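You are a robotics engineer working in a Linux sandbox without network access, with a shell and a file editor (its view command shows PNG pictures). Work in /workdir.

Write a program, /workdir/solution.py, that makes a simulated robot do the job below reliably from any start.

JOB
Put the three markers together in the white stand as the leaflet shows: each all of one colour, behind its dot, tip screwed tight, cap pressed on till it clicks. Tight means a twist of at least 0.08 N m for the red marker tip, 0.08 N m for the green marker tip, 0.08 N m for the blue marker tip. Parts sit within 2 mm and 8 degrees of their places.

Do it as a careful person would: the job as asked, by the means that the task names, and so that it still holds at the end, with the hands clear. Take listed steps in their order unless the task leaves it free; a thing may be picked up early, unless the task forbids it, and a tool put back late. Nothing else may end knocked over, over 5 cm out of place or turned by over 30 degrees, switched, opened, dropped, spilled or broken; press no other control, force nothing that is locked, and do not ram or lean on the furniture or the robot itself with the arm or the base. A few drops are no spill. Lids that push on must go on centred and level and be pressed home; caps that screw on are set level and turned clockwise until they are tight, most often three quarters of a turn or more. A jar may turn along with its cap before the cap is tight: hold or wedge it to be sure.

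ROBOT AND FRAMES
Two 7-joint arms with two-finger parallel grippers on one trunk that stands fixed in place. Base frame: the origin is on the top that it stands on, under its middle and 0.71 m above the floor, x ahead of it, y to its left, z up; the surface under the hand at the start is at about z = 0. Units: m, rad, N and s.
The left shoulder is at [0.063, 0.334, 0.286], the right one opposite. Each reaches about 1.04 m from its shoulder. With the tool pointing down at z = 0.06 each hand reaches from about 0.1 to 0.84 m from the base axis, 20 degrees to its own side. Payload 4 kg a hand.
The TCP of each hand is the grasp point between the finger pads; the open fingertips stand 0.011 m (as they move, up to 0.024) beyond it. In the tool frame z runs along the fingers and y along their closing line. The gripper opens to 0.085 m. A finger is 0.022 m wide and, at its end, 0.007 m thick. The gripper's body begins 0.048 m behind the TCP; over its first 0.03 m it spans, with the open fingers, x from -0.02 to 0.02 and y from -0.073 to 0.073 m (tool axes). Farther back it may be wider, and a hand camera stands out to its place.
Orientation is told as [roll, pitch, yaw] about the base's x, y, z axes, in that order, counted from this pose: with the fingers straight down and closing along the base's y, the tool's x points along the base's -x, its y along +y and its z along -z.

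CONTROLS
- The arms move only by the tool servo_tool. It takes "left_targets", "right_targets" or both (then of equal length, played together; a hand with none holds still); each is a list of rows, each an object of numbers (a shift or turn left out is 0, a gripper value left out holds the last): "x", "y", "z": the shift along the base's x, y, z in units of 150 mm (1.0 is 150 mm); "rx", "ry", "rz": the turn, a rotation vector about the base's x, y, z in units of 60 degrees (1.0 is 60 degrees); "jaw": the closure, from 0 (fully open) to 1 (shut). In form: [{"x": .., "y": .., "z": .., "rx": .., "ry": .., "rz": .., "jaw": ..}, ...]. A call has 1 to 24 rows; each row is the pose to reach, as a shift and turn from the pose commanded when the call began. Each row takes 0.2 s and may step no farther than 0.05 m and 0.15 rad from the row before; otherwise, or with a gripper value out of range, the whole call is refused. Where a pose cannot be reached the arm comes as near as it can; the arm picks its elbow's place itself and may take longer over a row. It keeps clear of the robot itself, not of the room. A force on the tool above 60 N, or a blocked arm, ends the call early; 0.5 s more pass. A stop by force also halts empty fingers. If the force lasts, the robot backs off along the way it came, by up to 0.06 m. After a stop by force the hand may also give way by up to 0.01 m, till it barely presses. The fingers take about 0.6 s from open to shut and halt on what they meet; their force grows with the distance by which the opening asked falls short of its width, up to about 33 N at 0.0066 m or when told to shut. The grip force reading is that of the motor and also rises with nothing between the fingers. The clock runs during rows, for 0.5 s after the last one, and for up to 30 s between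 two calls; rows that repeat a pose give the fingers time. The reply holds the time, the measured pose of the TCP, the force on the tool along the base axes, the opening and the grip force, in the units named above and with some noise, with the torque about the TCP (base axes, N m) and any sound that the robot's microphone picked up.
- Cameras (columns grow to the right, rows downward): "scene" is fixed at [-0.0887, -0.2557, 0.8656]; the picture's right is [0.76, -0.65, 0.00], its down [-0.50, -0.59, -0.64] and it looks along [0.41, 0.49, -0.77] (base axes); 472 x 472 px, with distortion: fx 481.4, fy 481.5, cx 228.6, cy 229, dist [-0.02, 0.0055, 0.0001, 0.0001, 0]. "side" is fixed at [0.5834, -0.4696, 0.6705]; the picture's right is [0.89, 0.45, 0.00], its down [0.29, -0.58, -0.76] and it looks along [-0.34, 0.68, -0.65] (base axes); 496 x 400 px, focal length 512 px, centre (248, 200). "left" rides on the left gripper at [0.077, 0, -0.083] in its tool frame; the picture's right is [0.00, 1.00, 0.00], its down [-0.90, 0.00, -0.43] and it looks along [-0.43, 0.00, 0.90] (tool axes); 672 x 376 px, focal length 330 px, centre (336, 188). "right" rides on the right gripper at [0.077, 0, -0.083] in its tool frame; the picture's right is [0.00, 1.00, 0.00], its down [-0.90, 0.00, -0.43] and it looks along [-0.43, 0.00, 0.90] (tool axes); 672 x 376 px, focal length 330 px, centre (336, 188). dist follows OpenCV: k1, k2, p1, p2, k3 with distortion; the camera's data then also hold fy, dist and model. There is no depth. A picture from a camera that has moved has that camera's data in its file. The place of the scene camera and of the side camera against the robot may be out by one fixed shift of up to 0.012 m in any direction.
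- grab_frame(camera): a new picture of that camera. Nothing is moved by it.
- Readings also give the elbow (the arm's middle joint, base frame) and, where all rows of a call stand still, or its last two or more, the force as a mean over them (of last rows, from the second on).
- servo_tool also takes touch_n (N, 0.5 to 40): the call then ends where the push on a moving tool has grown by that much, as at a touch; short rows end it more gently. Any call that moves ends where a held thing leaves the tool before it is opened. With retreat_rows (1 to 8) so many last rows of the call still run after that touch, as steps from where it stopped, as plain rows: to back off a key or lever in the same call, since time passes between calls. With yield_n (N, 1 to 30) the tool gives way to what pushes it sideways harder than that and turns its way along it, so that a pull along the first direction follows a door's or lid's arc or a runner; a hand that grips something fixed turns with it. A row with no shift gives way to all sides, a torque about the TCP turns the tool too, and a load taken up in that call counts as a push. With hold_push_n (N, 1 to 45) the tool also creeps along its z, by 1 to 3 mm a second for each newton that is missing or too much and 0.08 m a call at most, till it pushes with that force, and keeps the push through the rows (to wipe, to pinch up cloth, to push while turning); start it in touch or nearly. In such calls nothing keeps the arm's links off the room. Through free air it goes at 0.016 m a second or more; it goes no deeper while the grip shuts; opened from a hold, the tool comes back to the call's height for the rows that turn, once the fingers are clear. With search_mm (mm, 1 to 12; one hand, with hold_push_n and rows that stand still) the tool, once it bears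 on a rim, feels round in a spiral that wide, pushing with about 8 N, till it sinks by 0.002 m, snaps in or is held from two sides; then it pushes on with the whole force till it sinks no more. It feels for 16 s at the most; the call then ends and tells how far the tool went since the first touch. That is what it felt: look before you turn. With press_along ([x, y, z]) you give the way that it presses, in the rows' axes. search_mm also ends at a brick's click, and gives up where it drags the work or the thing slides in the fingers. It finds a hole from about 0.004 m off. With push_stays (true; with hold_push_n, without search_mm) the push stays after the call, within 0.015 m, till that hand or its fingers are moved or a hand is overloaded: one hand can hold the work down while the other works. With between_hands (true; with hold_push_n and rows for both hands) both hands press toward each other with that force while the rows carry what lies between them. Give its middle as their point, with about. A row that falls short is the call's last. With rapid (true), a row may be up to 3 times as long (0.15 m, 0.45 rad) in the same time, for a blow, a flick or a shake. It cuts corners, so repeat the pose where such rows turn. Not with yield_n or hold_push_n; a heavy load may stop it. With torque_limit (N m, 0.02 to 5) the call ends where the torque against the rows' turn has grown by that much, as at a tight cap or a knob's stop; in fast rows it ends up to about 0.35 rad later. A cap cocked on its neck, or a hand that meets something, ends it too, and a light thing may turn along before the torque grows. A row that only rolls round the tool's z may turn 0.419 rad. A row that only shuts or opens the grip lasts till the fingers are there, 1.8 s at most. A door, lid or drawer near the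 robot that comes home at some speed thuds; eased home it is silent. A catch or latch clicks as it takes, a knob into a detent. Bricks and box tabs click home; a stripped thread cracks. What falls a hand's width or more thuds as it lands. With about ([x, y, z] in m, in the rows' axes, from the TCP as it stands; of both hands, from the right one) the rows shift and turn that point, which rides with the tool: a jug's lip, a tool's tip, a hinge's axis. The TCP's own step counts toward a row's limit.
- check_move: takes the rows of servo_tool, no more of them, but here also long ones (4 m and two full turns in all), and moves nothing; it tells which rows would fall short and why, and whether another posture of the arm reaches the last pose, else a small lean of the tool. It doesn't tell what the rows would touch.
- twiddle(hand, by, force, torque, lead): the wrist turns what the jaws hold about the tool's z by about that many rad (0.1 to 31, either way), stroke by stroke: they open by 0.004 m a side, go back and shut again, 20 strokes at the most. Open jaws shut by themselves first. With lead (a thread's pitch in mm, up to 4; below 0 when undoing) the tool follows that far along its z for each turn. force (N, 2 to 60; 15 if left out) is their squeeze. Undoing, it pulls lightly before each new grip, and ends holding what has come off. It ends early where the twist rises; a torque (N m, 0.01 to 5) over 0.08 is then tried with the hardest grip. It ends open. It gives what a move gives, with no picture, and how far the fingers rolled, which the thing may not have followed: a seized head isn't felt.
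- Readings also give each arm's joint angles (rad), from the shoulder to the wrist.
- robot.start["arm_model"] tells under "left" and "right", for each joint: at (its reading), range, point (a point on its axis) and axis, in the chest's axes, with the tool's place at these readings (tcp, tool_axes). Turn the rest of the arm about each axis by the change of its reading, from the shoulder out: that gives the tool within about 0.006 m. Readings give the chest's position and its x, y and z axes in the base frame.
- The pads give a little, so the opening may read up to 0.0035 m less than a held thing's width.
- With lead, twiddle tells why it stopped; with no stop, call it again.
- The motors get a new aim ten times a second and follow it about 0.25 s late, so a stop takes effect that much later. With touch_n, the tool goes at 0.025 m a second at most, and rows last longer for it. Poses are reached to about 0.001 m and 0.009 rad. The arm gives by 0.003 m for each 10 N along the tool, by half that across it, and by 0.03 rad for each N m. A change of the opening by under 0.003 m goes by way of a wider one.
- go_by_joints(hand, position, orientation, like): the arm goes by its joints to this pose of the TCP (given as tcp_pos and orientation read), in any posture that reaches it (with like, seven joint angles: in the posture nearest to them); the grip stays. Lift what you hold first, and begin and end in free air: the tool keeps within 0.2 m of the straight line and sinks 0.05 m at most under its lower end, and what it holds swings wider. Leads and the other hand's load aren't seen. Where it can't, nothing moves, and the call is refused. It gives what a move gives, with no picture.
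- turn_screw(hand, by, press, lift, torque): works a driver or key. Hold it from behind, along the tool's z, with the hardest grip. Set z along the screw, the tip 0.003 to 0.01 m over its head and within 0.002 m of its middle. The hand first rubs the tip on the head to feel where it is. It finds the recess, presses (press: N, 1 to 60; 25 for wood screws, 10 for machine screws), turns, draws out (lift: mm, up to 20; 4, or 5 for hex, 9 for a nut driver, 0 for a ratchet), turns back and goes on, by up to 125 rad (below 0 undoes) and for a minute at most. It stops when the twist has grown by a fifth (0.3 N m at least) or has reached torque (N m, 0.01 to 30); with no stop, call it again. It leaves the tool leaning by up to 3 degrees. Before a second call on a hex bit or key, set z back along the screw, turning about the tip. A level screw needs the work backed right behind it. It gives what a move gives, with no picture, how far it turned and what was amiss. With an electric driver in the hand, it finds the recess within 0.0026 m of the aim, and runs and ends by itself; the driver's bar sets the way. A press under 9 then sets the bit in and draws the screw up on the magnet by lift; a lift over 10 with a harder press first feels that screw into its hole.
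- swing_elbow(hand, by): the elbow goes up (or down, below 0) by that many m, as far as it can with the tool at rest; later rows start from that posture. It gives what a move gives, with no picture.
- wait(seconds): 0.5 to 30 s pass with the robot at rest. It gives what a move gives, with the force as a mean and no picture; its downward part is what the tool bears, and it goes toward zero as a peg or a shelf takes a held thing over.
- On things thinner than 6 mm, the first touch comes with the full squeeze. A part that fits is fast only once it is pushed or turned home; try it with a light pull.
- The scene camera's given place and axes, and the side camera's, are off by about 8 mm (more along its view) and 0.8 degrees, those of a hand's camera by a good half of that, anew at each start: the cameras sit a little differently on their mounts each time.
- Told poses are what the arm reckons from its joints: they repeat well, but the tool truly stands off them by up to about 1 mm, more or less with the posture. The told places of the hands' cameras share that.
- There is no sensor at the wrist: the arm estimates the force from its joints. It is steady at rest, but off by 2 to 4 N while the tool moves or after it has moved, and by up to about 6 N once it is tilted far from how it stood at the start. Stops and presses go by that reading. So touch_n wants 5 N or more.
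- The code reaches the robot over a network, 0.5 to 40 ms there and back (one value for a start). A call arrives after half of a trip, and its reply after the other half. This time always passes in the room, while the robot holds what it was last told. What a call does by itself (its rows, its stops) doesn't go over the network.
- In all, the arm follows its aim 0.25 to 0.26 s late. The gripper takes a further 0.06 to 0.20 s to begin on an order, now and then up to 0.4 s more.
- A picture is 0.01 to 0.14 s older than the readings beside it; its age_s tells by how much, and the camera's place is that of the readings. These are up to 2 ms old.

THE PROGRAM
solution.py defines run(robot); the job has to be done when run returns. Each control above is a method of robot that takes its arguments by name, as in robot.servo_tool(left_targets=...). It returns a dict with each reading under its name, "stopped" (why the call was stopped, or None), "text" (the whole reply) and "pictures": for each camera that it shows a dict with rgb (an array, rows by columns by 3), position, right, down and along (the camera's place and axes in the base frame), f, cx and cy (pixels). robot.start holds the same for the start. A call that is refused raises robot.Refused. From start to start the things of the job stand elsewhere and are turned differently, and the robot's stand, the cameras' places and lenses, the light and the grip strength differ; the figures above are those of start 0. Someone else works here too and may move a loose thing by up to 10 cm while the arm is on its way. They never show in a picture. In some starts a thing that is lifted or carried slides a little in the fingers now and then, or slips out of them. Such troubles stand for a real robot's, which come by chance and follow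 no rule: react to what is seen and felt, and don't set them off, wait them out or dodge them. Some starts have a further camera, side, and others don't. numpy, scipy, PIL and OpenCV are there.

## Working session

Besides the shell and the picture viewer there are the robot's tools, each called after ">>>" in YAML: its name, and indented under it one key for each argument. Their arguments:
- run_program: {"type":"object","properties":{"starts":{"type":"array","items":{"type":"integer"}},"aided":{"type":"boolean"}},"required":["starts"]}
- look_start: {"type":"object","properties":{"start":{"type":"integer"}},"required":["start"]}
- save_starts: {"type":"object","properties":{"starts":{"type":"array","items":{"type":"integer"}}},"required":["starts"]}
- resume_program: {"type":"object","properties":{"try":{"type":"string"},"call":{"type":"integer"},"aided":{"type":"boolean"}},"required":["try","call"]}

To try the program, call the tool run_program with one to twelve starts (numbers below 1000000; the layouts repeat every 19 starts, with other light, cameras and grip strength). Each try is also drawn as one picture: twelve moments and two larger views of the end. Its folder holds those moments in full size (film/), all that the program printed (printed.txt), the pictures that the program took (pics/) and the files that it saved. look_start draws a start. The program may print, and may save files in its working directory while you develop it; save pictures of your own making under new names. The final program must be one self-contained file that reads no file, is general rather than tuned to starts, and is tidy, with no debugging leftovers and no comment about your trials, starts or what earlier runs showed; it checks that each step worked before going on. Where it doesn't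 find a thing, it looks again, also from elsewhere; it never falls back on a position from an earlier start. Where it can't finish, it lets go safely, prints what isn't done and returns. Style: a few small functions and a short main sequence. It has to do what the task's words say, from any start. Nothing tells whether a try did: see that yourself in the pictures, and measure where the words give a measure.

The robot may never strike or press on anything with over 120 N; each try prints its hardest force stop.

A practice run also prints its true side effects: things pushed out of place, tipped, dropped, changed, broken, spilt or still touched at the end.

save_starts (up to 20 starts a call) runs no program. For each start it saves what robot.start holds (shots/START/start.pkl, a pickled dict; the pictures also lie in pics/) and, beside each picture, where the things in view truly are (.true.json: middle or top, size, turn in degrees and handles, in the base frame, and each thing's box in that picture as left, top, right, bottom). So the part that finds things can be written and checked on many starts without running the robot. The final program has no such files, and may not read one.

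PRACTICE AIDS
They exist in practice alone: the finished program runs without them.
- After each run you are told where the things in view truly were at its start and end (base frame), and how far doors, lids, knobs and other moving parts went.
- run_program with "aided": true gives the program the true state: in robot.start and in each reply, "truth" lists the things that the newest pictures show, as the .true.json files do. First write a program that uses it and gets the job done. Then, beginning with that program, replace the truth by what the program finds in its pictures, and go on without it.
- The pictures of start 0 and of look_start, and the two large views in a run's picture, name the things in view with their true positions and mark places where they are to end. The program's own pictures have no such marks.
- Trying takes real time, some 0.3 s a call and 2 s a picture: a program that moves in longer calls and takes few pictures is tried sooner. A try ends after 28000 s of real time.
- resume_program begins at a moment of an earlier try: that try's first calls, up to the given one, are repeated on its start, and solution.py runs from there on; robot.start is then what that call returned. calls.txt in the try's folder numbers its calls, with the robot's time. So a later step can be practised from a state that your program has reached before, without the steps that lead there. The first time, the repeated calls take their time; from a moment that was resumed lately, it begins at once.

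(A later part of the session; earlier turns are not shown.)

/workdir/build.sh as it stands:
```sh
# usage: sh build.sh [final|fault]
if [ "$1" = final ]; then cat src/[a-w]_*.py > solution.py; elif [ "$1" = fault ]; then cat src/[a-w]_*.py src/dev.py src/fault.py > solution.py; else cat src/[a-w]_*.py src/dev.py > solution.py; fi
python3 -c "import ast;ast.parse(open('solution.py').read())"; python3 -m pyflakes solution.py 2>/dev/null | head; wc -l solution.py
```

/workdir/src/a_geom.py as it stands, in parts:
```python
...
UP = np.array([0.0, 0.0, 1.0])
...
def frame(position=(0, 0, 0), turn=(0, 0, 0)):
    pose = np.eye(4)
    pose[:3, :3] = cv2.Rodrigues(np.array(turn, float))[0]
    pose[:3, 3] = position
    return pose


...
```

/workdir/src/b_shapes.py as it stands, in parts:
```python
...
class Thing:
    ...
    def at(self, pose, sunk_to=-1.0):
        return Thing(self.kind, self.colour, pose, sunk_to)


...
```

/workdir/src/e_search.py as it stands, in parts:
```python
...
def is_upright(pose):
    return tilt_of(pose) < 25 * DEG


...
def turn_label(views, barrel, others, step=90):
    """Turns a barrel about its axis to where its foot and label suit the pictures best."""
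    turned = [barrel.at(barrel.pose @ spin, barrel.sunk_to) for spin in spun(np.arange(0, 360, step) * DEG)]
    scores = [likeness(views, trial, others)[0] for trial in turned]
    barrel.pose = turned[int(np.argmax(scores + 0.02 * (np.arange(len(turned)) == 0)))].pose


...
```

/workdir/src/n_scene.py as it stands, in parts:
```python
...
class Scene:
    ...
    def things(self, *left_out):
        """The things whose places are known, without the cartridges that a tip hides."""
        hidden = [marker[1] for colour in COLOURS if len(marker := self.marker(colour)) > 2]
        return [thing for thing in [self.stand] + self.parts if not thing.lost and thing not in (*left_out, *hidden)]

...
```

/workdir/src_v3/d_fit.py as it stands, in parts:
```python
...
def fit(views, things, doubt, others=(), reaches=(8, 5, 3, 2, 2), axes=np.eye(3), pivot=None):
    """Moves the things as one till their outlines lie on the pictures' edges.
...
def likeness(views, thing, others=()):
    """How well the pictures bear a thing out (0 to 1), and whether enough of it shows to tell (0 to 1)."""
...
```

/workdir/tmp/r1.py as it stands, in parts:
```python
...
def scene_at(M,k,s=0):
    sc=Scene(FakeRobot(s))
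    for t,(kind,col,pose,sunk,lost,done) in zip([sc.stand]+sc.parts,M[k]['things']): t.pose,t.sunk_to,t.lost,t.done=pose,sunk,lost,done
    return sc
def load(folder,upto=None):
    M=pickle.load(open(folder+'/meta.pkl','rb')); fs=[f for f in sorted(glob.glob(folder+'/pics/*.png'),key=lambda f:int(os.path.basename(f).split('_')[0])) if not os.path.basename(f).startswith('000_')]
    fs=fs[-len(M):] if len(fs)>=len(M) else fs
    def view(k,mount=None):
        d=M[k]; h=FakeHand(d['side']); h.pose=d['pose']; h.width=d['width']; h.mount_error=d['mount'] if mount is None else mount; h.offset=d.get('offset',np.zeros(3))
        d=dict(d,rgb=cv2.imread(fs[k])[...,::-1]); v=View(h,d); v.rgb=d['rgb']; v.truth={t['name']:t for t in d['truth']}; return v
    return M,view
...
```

```bash
cd /workdir; cat src/d_fit.py src/e_search.py
```

```text
# ---------------------------------------------------------------- fitting shapes to pictures

BLUR = 0.5


def outlines(view, thing):
    """For each piece that may show: distance, paint, and its outline as points and as pixels."""
    found = []
    for paint, points, facing in SHAPES[thing.kind]:
        points = placed(thing.pose, points)
        to_eye = view.eye - points.mean(0)
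        if facing is not None and np.dot(thing.pose[:3, :3] @ facing, to_eye) <= 0:
            continue
        if np.dot(to_eye, view.pose[:3, 2]) > -0.04 or points[:, 2].max() < thing.sunk_to + MM:
            continue
        points[:, 2] = np.maximum(points[:, 2], thing.sunk_to)
        pixels = view.pixels(points)
        hull = cv2.convexHull(pixels.astype(np.float32), returnPoints=False)[:, 0]
        distance = length(to_eye) - 0.02 * (facing is not None) + (thing.kind == "stand") * (1 + (facing is None))
        found.append((distance, PAINTS.index(thing.colour if paint == OWN else paint), points[hull], pixels[hull],
                      thing.sunk_to))
    return found


def drawn(view, pieces):
    """A picture of which piece shows where, counted from 1."""
    picture = np.zeros(view.open_air.shape, np.uint8)
    for number in np.argsort([-piece[0] for piece in pieces]):
        cv2.fillConvexPoly(picture, np.rint(pieces[number][3] * 16).astype(np.int32), int(number) + 1, shift=4)
    return picture


def visible_edges(view, own, others):
    """Points on the outlines where the paint changes: 3D points, pixels, outward normals, paints."""
    picture = drawn(view, own + others)
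    paint_of = np.array([-1] + [piece[1] for piece in own + others])
    found = [np.zeros((0, 8))]
    for number, (_, paint, points, pixels, sunk_to) in enumerate(own):
        sides = np.roll(pixels, -1, 0) - pixels
        along = np.r_[0, np.cumsum(length(sides))]
        at = np.interp(np.arange(1, along[-1], max(2.5, along[-1] / 120)), along, np.arange(len(along)))
        side, share = at.astype(int), at[:, None] % 1
        points = points[side] * (1 - share) + np.roll(points, -1, 0)[side] * share
        pixels, normals = view.pixels(points), unit(sides[side] @ [[0, -1], [1, 0]])
        across = pixels + np.array([-1.5, 1.6, 3])[:, None, None] * normals
        showing = looked_up(picture, across)
        good = (showing[0] == number + 1) & (paint_of[showing[1:]] != paint).all(0)
        good &= looked_up(view.open_air, across).all(0) & (points[:, 2] > sunk_to + MM)
        found.append(np.c_[points, pixels, normals, np.full(len(at), paint)][good])
    return np.vstack(found)


def edge_offsets(view, edges, reach):
    """How far outward each edge truly lies, in pixels, and how clearly it shows."""
    steps = np.arange(-reach - 3, reach + 4)
    lines = edges[:, None, 3:5] + steps[:, None] * edges[:, None, 5:7]
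    colours = sampled(view.rgb, lines) * view.gains
    mask = sum((edges[:, 7:] == paint) / FULL * sampled(view.masks[PAINTS[paint]], lines) for paint in set(map(int, edges[:, 7])))
    inner, outer = slice(1, -5), slice(5, -1)
    change = np.sqrt(colours[:, 4:-2]) - np.sqrt(colours[:, 2:-4])
    clarity = np.clip(1.5 * (mask[:, inner] - mask[:, outer]), 0, 1) * np.tanh(length(change) / 0.15)
    best = np.argmax(clarity * length(change) * np.exp(-0.5 * (steps[3:-3] / reach) ** 2), axis=1)
    rows = np.arange(len(edges))
    near = colours[rows[:, None], best[:, None] + np.arange(7)]
    slopes = np.einsum("nkc,nc->nk", np.diff(near, axis=1), near[:, 5] - near[:, 1])
    slopes = np.maximum(slopes - 0.3 * slopes.max(1, keepdims=True), 1e-9)
    return best - reach + slopes @ np.arange(-2.5, 3) / slopes.sum(1), clarity[rows, best]


def fit(views, things, doubt, others=(), reaches=(8, 5, 3, 2, 2), axes=np.eye(3), pivot=None):
    """Moves the things as one till their outlines lie on the pictures' edges.

    doubt: how far they may be off, along and about the axes through the pivot, in mm and degrees.
    A seventh unknown is the blur that makes all outlines look too wide or too narrow.
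    """
    doubt = np.r_[np.array(doubt) * np.repeat([MM, DEG], 3), BLUR]
    backdrops = [[piece for other in others for piece in outlines(view, other)] for view in views]
    total = np.zeros(7)
    for reach in reaches:
        middle, equations = things[0].middle if pivot is None else pivot, [np.zeros((0, 9))]
        for view, backdrop in zip(views, backdrops):
            edges = visible_edges(view, [piece for thing in things for piece in outlines(view, thing)], backdrop)
            if len(edges):
                points, normals = edges[:, :3], edges[:, 5:7]
                seen = placed(view.from_base, points)
                pull = np.c_[normals, -(normals * seen[:, :2]).sum(1) / seen[:, 2]] * view.focal / seen[:, 2:]
                pull = pull @ view.pose[:3, :3].T
                equations.append(np.c_[pull @ axes, np.cross(points - middle, pull) @ axes, np.ones(len(edges)),
                                       np.transpose(edge_offsets(view, edges, reach))])
        equations, step = np.vstack(equations), np.zeros(7)
        slopes, offsets, clarity = equations[:, :7] * doubt, equations[:, 7], equations[:, 8]
        for scale in (reach, reach / 2, reach / 3, reach / 3):
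            weighted = slopes.T * clarity / (1 + ((offsets - slopes @ step) / scale) ** 2) ** 2
            step = np.linalg.solve(weighted @ slopes + np.eye(7), weighted @ offsets - total)
        total[:6], step = total[:6] + step[:6], step * doubt
        motion = frame(middle + axes @ step[:3], axes @ step[3:6]) @ frame(-middle)
        for thing in things:
            thing.pose = motion @ thing.pose


def likeness(views, thing, others=()):
    """How well the pictures bear a thing out (0 to 1), and whether enough of it shows to tell (0 to 1)."""
    edge_hits, area_hits = [[]], [[]]
    for view in views:
        own, backdrop = outlines(view, thing), [piece for other in others for piece in outlines(view, other)]
        edges = visible_edges(view, own, backdrop)
        edges = edges[edges[:, 7] < len(COLOURS)]
        if len(edges):
            offsets, clarity = edge_offsets(view, edges, 3)
            edge_hits.append(ramp(clarity, 0.05, 0.3) * ramp(np.abs(offsets), 2.0, 1.0))
            picture = drawn(view, own + backdrop) * view.open_air
            area_hits += [view.masks[PAINTS[piece[1]]][picture == number + 1] / FULL for number, piece in enumerate(own)]
    edge_hits, area_hits = np.concatenate(edge_hits), np.concatenate(area_hits)
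    return (edge_hits.mean() * area_hits.mean() if len(edge_hits) else 0.0), min(1, len(edge_hits) / min(60, 12 * len(views)))

# ---------------------------------------------------------------- finding the parts

CONVINCING = 0.45
CLEAR = 0.62
YAWS = np.arange(24) * 15 * DEG


def is_upright(pose):
    return tilt_of(pose) < 25 * DEG


def resting_pose(part, spot, heading, tilt):
    """The pose of a part that is tilted by so many degrees, with its middle over a spot and its lowest point as high."""
    pose = frame(turn=UP * heading) @ frame(turn=(0, tilt * DEG, 0)) @ frame(-UP * part.size / 2)
    return shifted(pose, spot - UP * part.at(pose).points[:, 2].min())


def resting_ways(part, level, odd):
    """The part in each usual way that it can rest at the origin on a surface or in a recess, and in odd ways if asked."""
    turns = [(0, 0)] + [(0, 180)] * (odd or part.kind == "cap") + [(heading, LYING_TILT[part.kind]) for heading in YAWS]
    turns += odd * list(itertools.product(YAWS[::2], (35, 70, 115, 145)))
    ways = [part.at(resting_pose(part, UP * level, heading, tilt)) for heading, tilt in turns]
    if part.kind in ("barrel", "cartridge") and level > 0:
        depth = 0.018 if level == STAND_TOP else 0.011 if part.kind == "cartridge" else 0.006
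        ways.append(part.at(frame(UP * (level - depth)), level))
    return ways


def skin_of(part):
    """Points just under the coloured sides of a part, and the ways that they face."""
    profile = np.array([(point[2], length(point[:2])) for paint, points, _ in SHAPES[part.kind] if paint == OWN for point in points])
    heights = np.linspace(profile[0, 0] + 0.004, profile[-1, 0] - 0.004, 8)
    outward = np.array([ring(0, 1, (np.arange(4) * 90 + 30 * k) * DEG) / MM for k in range(8)])
    radii = np.minimum(np.interp(heights, *profile.T), RADIUS[part.kind]) - 0.002
    points = placed(part.pose, outward * radii[:, None, None] + UP * heights[:, None, None])
    return points[points[..., 2] > part.sunk_to], outward[points[..., 2] > part.sunk_to] @ part.pose[:3, :3].T


def unexplained(view, colour, others):
    """Where a colour shows that no other thing accounts for; NaN where the fingers hide the view."""
    pieces = [piece for other in others for piece in outlines(view, other)]
    same = np.array([0] + [piece[1] == PAINTS.index(colour) for piece in pieces], np.uint8)[drawn(view, pieces)]
    mask = np.where(cv2.dilate(same, np.ones((5, 5))), 0.2, view.masks[colour] / FULL)
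    return np.where(view.open_air, mask, np.nan)


def guesses(views, part, others, stand, odd):
    """The likeliest poses of a part, by how much of its skin shows its colour."""
    masks = [unexplained(view, part.colour, others) for view in views]

    def coloured_share(points, outward):
        hits = weights = 0
        for view, mask in zip(views, masks):
            values = looked_up(mask, view.pixels(points), np.nan)
            weight = np.maximum((unit(view.eye - points) * outward).sum(-1), 0) * np.isfinite(values)
            hits, weights = hits + (weight * np.nan_to_num(values)).sum(-1), weights + weight.sum(-1)
        return hits / (weights + 0.03 * points.shape[1])

    table = np.mgrid[0.06:0.70:0.004, -0.56:0.56:0.004, 0:1].reshape(3, -1).T
    on_stand = (np.abs(placed(inverse(stand.pose), table)[:, :2]) < (0.036, 0.09)).all(1)
    ways, ranking = [], []
    for level, grid in ((0, table[~on_stand]), (BOARD_TOP, table[~on_stand]), (STAND_TOP, table[on_stand])):
        promise = np.max([coloured_share(grid[:, None] + UP * (level + up), UP) for up in (0.01, 0.024)], axis=0)
        grid, promise = grid[np.argsort(-promise)], -np.sort(-promise)
        for way in resting_ways(part, level, odd):
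            spots = grid[promise > 0.15][:3000] if abs(way.pose[2, 2]) > 0.99 else grid[promise > 0.5][:500]
            points, outward = skin_of(way)
            ranking.append(np.c_[coloured_share(spots[:, None] + points, outward), spots,
                                 np.tile([len(ways), *way.pose[:3, 2]], (len(spots), 1))])
            ways.append(way)
    ranking = np.vstack(ranking)
    while len(ranking) and ranking[:, 0].max() > 0.35:
        best = ranking[ranking[:, 0].argmax()]
        way = ways[int(best[4])]
        yield part.at(shifted(way.pose, best[1:4]), way.sunk_to)
        ranking = ranking[(length(ranking[:, 1:4] - best[1:4]) > 0.02) | (ranking[:, 5:] @ best[5:] < 0.7)]


def turn_label(views, barrel, others, step=90):
    """Turns a barrel about its axis to where its foot and label suit the pictures best."""
    turned = [barrel.at(barrel.pose @ spin, barrel.sunk_to) for spin in spun(np.arange(0, 360, step) * DEG)]
    scores = [likeness(views, trial, others)[0] for trial in turned]
    barrel.pose = turned[int(np.argmax(scores + 0.02 * (np.arange(len(turned)) == 0)))].pose


def settle(views, part, others, doubt=(10, 10, 2, 3, 3, 20)):
    """Fits a roughly placed part, and tells how well the pictures bear it out."""
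    fit(views, [part], doubt, others, reaches=(9, 6, 4, 3))
    if part.kind == "barrel":
        turn_label(views, part, others, 15 if is_upright(part.pose) else 90)
    fit(views, [part], doubt, others, reaches=(4, 3, 2))
    return np.prod(likeness(views, part, others))


def search(views, part, others, stand, thorough):
    """Sets the part's pose if at least two pictures show it. Only a thorough search takes a less clear sight of it."""
    best, best_score = None, CONVINCING if thorough else CLEAR
    for guess in itertools.islice(guesses(views, part, others, stand, thorough), 30 if thorough else 10):
        score = settle(views, guess, others)
        if score > best_score and sum(likeness([view], guess, others)[0] > 0.3 for view in views) >= 2:
            best, best_score = guess, score
        if best_score > 0.72:
            break
    if best:
        part.pose, part.sunk_to, part.lost = best.pose, best.sunk_to, False
```

```bash
cd /workdir; cat tmp/r1.py; cat tmp/r6.py; cat tmp/ed.py; cat src/a_geom.py src/c_view.py
```

```text
# replay of the survey's recognition
from lab import *
class FakeRobot:
    class Refused(Exception): pass
    def __init__(s,n): s.start=pickle.load(open(f'/workdir/shots/{n%19}/start.pkl','rb'))
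NM={'barrel':'marker barrel','cartridge':'ink cartridge','tip':'marker tip','cap':'marker cap'}
def scene_at(M,k,s=0):
    sc=Scene(FakeRobot(s))
    for t,(kind,col,pose,sunk,lost,done) in zip([sc.stand]+sc.parts,M[k]['things']): t.pose,t.sunk_to,t.lost,t.done=pose,sunk,lost,done
    return sc
def load(folder,upto=None):
    M=pickle.load(open(folder+'/meta.pkl','rb')); fs=[f for f in sorted(glob.glob(folder+'/pics/*.png'),key=lambda f:int(os.path.basename(f).split('_')[0])) if not os.path.basename(f).startswith('000_')]
    fs=fs[-len(M):] if len(fs)>=len(M) else fs
    def view(k,mount=None):
        d=M[k]; h=FakeHand(d['side']); h.pose=d['pose']; h.width=d['width']; h.mount_error=d['mount'] if mount is None else mount; h.offset=d.get('offset',np.zeros(3))
        d=dict(d,rgb=cv2.imread(fs[k])[...,::-1]); v=View(h,d); v.rgb=d['rgb']; v.truth={t['name']:t for t in d['truth']}; return v
    return M,view
def err(p,T):
    t=T.get(f'{p.colour} {NM[p.kind]}')
    return 'LOST' if p.lost else f"{np.round((p.middle-t['centre'])*1000,1) if t else None} tilt {tilt_of(p.pose)/DEG:.0f}"
if __name__=='__main__':
  for folder in sys.argv[1:]:
    M,view=load(folder); mounts={d['side']:d['mount'] for d in M[28:]}
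    V=[view(k,mounts.get(M[k]['side'])) for k in range(28)]; T={}
    for v in V: T.update(v.truth)
    sc=Scene(FakeRobot(0)); sc.stand.pose=M[28]['things'][0][2]
    W=[V[k] for k in (0,2,4,6,14,16,18,20,10,11,12,13,24,25,26,27)]
    t=time.time(); recognise(sc,W); print(folder,time.time()-t)
    for p in sc.parts: print('  ',p,err(p,T),'' if p.lost else np.round(likeness(W,p,sc.things(p)),2))
# replay each find_again of the fault runs: search on its first three views
exec(open('tmp/r1.py').read().split("if __name__")[0])
import re
for folder in sys.argv[1:]:
    M,view=load(folder); last=[]; 
    for line in open(folder+'/log.txt'):
        if m:=re.match(r'      \. view (\d+)',line): last.append(int(m[1]))
        if m:=re.match(r'  find_again \(.*?\) (\w+) (\w+):',line):
            ks=last[-3:]; sc=scene_at(M,ks[0]); V=[view(k) for k in ks]; T={}
            for v in V: T.update(v.truth)
            p=next(p for p in sc.parts if (p.colour,p.kind)==(m[1],m[2])); p.lost=True
            t=time.time()
            for th in (False,True):
                if p.lost: search(V,p,sc.things(),sc.stand,th)
            tr=T.get(f'{p.colour} {NM[p.kind]}',{})
            print(folder[-3:],p,err(p,T),'true',tr.get('tilt'),'' if p.lost else np.round(likeness(V,p,sc.things(p)),2),f'{time.time()-t:.1f}s','| was',line.split('| err')[-1].strip()[:22])
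def sub(f,a,b):
    f='/workdir/src/'+f; s=open(f).read(); assert s.count(a)==1,(f,s.count(a),a); open(f,'w').write(s.replace(a,b))
def between(f,a,b,new):
    """replace from the start of a up to (not including) b; b=None: to the end"""
    f='/workdir/src/'+f; s=open(f).read(); i=s.index(a); j=s.index(b,i+1) if b else len(s); open(f,'w').write(s[:i]+new+s[j:])
"""Puts three poster markers together in their stand: barrels, cartridges, tips, caps.

Both hand cameras calibrate themselves on the stand. Parts are found by fitting their shapes to
the pictures, and are looked at again before each grasp, in the hand and after each step.
"""
import itertools
from dataclasses import dataclass

import cv2
import numpy as np
from scipy.optimize import least_squares
from scipy.spatial.transform import Rotation

MM = 0.001
DEG = np.pi / 180
UP = np.array([0.0, 0.0, 1.0])
COLOURS = ("red", "green", "blue")


class Trouble(Exception):
    """A step did not go as it should."""


# ---------------------------------------------------------------- poses (4 x 4 matrices)

def frame(position=(0, 0, 0), turn=(0, 0, 0)):
    pose = np.eye(4)
    pose[:3, :3] = cv2.Rodrigues(np.array(turn, float))[0]
    pose[:3, 3] = position
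    return pose


def inverse(pose):
    return np.linalg.inv(pose)


def placed(pose, points):
    """The points as they lie in a pose, or in each of a stack of poses."""
    shift = pose[:3, 3] if pose.ndim == 2 else pose[..., None, :3, 3]
    return np.asarray(points) @ np.swapaxes(pose[..., :3, :3], -1, -2) + shift


def shifted(pose, shift):
    return frame(shift) @ pose


def raised(pose, height):
    return shifted(pose, UP * max(0.0, height - pose[2, 3]))


def turn_of(pose):
    return Rotation.from_matrix(pose[:3, :3]).as_rotvec()


def length(vector):
    return np.linalg.norm(vector, axis=-1)


def unit(vector):
    return vector / np.maximum(length(vector), 1e-12)[..., None]


def wrapped(angle):
    return (angle + np.pi) % (2 * np.pi) - np.pi


def turn_between(a, b):
    """The shortest turn that takes the direction a to the direction b."""
    normal = np.cross(a, b)
    if length(normal) < 1e-9 and np.dot(a, b) < 0:
        return np.array([np.pi, 0, 0])
    return unit(normal) * np.arctan2(length(normal), np.dot(a, b))


def is_near(pose, other, distance, degrees):
    change = inverse(pose) @ other
    return length(change[:3, 3]) <= distance and length(turn_of(change)) <= degrees * DEG


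def tilt_of(pose):
    return np.arccos(np.clip(pose[2, 2], -1, 1))


def straightened(pose, pivot=0.0):
    """The pose set upright, about a point that far up its z."""
    point = placed(pose, UP * pivot)
    return frame(point, turn_between(pose[:3, 2], UP)) @ frame(-point) @ pose


def spun(angles):
    return np.array([frame(turn=UP * angle) for angle in angles])


FINGERS_DOWN = frame(turn=(0, np.pi, 0))


def tool_pose(position, yaw=0.0, lean=(0, 0, 0)):
    return frame(position, lean) @ frame(turn=UP * yaw) @ FINGERS_DOWN


def tool_yaw(tool):
    return np.arctan2(-tool[..., 1, 0] - tool[..., 0, 1], tool[..., 1, 1] - tool[..., 0, 0])


def tool_lean(tool):
    return turn_between(-UP, tool[:3, 2])


# ---------------------------------------------------------------- pictures

FULL = np.float32(255)


def ramp(value, low, high):
    return np.clip((value - low) / (high - low), 0, 1)


def white_balance(rgb):
    """The gains that bring the grey table to about 1 in each channel."""
    samples = cv2.blur(np.float32(rgb), (5, 5))[::4, ::4].reshape(-1, 3)
    top, level = samples.max(1), samples.mean(1)
    grey = (samples.min(1) > 0.7 * top) & (level > np.median(level)) & (top < 245)
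    return 1 / np.median(samples[grey] if grey.sum() > 100 else level[:, None], axis=0)


def paint_masks(image):
    """For each paint, how much each pixel looks like it, from 0 to FULL."""
    r, g, b = cv2.split(cv2.GaussianBlur(image, (0, 0), 0.8))
    top, least = np.maximum.reduce([r, g, b]), np.minimum.reduce([r, g, b])
    tints = np.minimum([r - g, g - (r + b) / 2, b - 1.5 * g + r / 2], [r - 2 * g + b, g - b, 2 * b - 1.6 * r])
    plain = ramp((top - least) / (top + 0.15), 0.38, 0.24)
    masks = [*ramp(tints / (top + 0.08), 0.07, 0.22), plain * ramp(top, 0.35, 0.6), plain * ramp(top, 0.8, 0.55)]
    return {paint: np.uint8(np.rint(mask * FULL)) for paint, mask in zip(PAINTS, masks)}


class View:
    """A picture from a hand's camera."""

    def __init__(self, hand, picture):
        self.hand, self.tool, self.opening = hand, shifted(hand.pose, -hand.offset), hand.width
        axes = np.transpose([picture["right"], picture["down"], picture["along"]])
        self.told = frame(picture["position"], Rotation.from_matrix(axes).as_rotvec())
        self.focal, self.centre = picture["f"], np.array([picture["cx"], picture["cy"]]) - 0.5
        self.rgb, self.gains = np.ascontiguousarray(picture["rgb"]), white_balance(picture["rgb"])
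        self.masks = paint_masks(self.rgb * self.gains)
        self.size = np.array(self.rgb.shape[1::-1])
        self.mount()

    def mount(self):
        """Places the picture by its hand's present calibration."""
        self.pose = shifted(self.told @ self.hand.mount_error, self.hand.offset)
        self.eye, self.from_base = self.pose[:3, 3], inverse(self.pose)
        self.open_air = np.ones(self.rgb.shape[:2], np.uint8)
        for corners in finger_boxes(self.opening):
            pixels = self.pixels(placed(self.tool, corners) + self.hand.offset)
            cv2.fillConvexPoly(self.open_air, cv2.convexHull(pixels.astype(np.int32)), 0)

    def pixels(self, points):
        seen = placed(self.from_base, points)
        return seen[..., :2] / np.maximum(seen[..., 2:], 0.01) * self.focal + self.centre

    def on_level(self, pixels, height):
        rays = np.c_[(pixels - self.centre) / self.focal, np.ones(len(pixels))] @ self.pose[:3, :3].T
        return self.eye + rays * ((height - self.eye[2]) / np.minimum(rays[:, 2], -0.05))[:, None]


def looked_up(image, pixels, outside=0):
    """The image's values at the nearest pixels."""
    u, v = np.rint(pixels[..., 0]).astype(int), np.rint(pixels[..., 1]).astype(int)
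    inside = (u >= 0) & (u < image.shape[1]) & (v >= 0) & (v < image.shape[0])
    return np.where(inside, image[v * inside, u * inside], outside)


def sampled(image, pixels):
    return cv2.remap(image, pixels.astype(np.float32), None, cv2.INTER_LINEAR, borderMode=cv2.BORDER_REPLICATE)


# ---------------------------------------------------------------- the stand, and calibration on its dots

def dot_places(stand_pose):
    return placed(stand_pose, [(-DOT_TO_SOCKET, y, 0) for y in SOCKET_SIDE.values()])


def round_spots(view, colour):
    """The pixels of the dot-sized spots of a colour that have white around them."""
    count, labels, stats, middles = cv2.connectedComponentsWithStats(np.uint8(view.masks[colour] > 0.9 * FULL))
    spots, rim = [], ring(0, 9.5)
    for area, middle, place in zip(stats[1:, 4], middles[1:], view.on_level(middles[1:], STAND_TOP)):
        expected = cv2.contourArea(view.pixels(place + ring(0, 6.7)).astype(np.float32))
        if 0.6 < area / (expected + 1) < 1.7 and looked_up(view.masks[WHITE], view.pixels(place + rim)).mean() > 0.6 * FULL:
            spots.append(middle)
    return spots


def find_dots(view):
    """The pixels of the stand's three dots, or None."""
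    for pixels in itertools.product(*(round_spots(view, colour) for colour in COLOURS)):
        red, green, blue = view.on_level(np.array(pixels), STAND_TOP)
        if length(red + blue - 2 * green) < 6 * MM and abs(length(red - blue) - 0.116) < 0.012:
            return np.array(pixels)
    return None


def stand_pose_from(view, pixels):
    red, green, blue = view.on_level(pixels, STAND_TOP)
    yaw = np.arctan2(*(red - blue)[1::-1]) - np.pi / 2
    return frame(green, UP * yaw) @ frame((DOT_TO_SOCKET, 0, 0))


def calibrate(views):
    """The error of the camera's mount and the stand's pose, or None if the views disagree."""
    sightings = [(view, dots) for view in views if (dots := find_dots(view)) is not None]
    if len(sightings) < 4:
        return None
    first = stand_pose_from(*sightings[-1])

    def misses(x):
        dots = dot_places(first @ frame(x[6:9], UP * x[9]))
        seen = [placed(inverse(view.told @ frame(x[:3], x[3:6])), dots) for view, _ in sightings]
        errors = [at[:, :2] / at[:, 2:] * view.focal + view.centre - pixels for at, (view, pixels) in zip(seen, sightings)]
        return np.r_[np.ravel(errors), x[:3] / 0.03, x[8] / 0.002]

    best = least_squares(misses, np.zeros(10), loss="soft_l1", f_scale=0.5, x_scale=0.01)
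    if np.percentile(np.abs(best.fun), 90) > 1.2:
        return None
    return frame(best.x[:3], best.x[3:6]), first @ frame(best.x[6:9], UP * best.x[9])
```

```bash
cd /workdir; cp -r src src_v4; cat > tmp/e1.py <<'E'
from tmp.ed import *
sub('e_search.py','''def settle(views, part, others, doubt=(10, 10, 2, 3, 3, 20)):
    """Fits a roughly placed part, and tells how well the pictures bear it out."""
    fit(views, [part], doubt, others, reaches=(9, 6, 4, 3))
    if part.kind == "barrel":
        turn_label(views, part, others, 15 if is_upright(part.pose) else 90)
''','''def turn_over(views, cap, others, doubt):
    """Turns a cap end for end if its black top then suits the pictures clearly better."""
    turned = cap.at(cap.pose @ frame(UP * cap.size, (np.pi, 0, 0)))
    fit(views, [turned], doubt, others, reaches=(9, 6, 4, 3))
    if likeness(views, turned, others)[0] > likeness(views, cap, others)[0] + 0.05:
        cap.pose = turned.pose


def settle(views, part, others, doubt=(10, 10, 2, 3, 3, 20)):
    """Fits a roughly placed part, and tells how well the pictures bear it out."""
    fit(views, [part], doubt, others, reaches=(9, 6, 4, 3))
    if part.kind == "barrel":
        turn_label(views, part, others, 15 if is_upright(part.pose) else 90)
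    elif part.kind == "cap":
        turn_over(views, part, others, doubt)
''')
E
PYTHONPATH=. python3 tmp/e1.py; sh build.sh; head -20 lab.py
cat > tmp/c1.py <<'E'
# replay pose_below of caps: own and flipped likeness
exec(open('tmp/r1.py').read().split("if __name__")[0])
import re
for folder in sys.argv[1:]:
    M,view=load(folder); last=None; out=[]
    for line in open(folder+'/log.txt'):
        if m:=re.match(r'      \. view (\d+)',line): last=int(m[1])
        if m:=re.match(r'  pose_below \(.*?\) (\w+) cap:.*true tilt (\d+)',line):
            sc=scene_at(M,last); V=[view(last)]; p=next(p for p in sc.parts if (p.colour,p.kind)==(m[1],'cap'))
            D=(4,4,0.7,2,2,5); o=sc.things(p)
            a=p.at(p.pose); b=p.at(p.pose@frame(UP*p.size,(np.pi,0,0)))
            for t in (a,b): fit(V,[t],D,o,reaches=(9,6,4,3))
            out.append(f"{last}/{m[2]}:{likeness(V,a,o)[0]:.2f},{likeness(V,b,o)[0]:.2f}")
    print(folder[-12:],*out)
E
./py tmp/c1.py runs/017_start122 runs/015_* runs/016_* runs/017_start1{04,12,19,20}
```

```text
1607 solution.py
"""offline helpers"""
import pickle,sys,glob,os,time
import numpy as np
np.set_printoptions(precision=3,suppress=True,linewidth=200)
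for _f in sorted(glob.glob('/workdir/src/[a-w]_*.py')): exec(compile(open(_f).read(),_f,'exec'))
from mont import mont
class FakeHand:
    def __init__(s,side='right'): s.mount_error=np.eye(4); s.side=side; s.offset=np.zeros(3)
def views_of(s,folder='data'):
    D=pickle.load(open(f'/workdir/{folder}/{s}.pkl','rb')); H={}; V=[]; T={}
    for d in D:
        h=H.setdefault(d['side'],FakeHand(d['side']))
        h.pose=d['pose']; h.width=d['width']; v=View(h,d); v.rgb=d['rgb']; v.tag=d['tag']; V.append(v)
        T.update({t['name']:t for t in d['truth']})
    return V,T
def calibrated(s,folder='data'):
    V,T=views_of(s,folder)
    for side in {v.hand.side for v in V}:
        W=[v for v in V if v.hand.side==side]
        e,st=calibrate(W)
017_start122 28/88:0.93,0.42 29/88:0.92,0.33 88/0:0.75,0.15 89/0:0.76,0.19 91/0:0.92,0.24 92/0:0.91,0.28 96/90:0.56,0.94 97/90:0.48,0.94 99/90:0.96,0.98 100/90:0.98,0.96 102/179:0.40,0.81 103/179:0.42,0.71 109/180:0.47,0.93 110/180:0.52,0.96 120/90:0.93,0.85 121/90:0.95,0.83 123/90:0.98,0.94 124/90:0.97,0.88 126/0:0.89,0.22 127/0:0.96,0.24 129/0:0.83,0.13 130/0:0.86,0.16
015_start209
015_start210
015_start211
015_start212
015_start213
015_start214
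015_start215
015_start217
015_start218
015_start221
015_start222
015_start226
016_start104
016_start107
016_start109
016_start110
016_start111
016_start112
016_start113
016_start114
017_start104 96/0:0.69,0.16 97/0:0.73,0.18 99/0:0.80,0.21 100/0:0.81,0.25 102/0:0.90,0.22 103/0:0.89,0.24
017_start112 78/0:0.78,0.16 79/0:0.81,0.19 81/0:0.93,0.23 82/0:0.94,0.25 84/0:0.75,0.11 85/0:0.72,0.13
017_start119 112/0:0.90,0.21 113/0:0.77,0.23 115/0:0.81,0.17 116/0:0.87,0.20 122/0:0.75,0.20 123/0:0.82,0.25
017_start120 78/0:0.72,0.16 79/0:0.81,0.20 85/0:0.92,0.19 86/0:0.95,0.23 88/0:0.88,0.21 89/0:0.86,0.24
```

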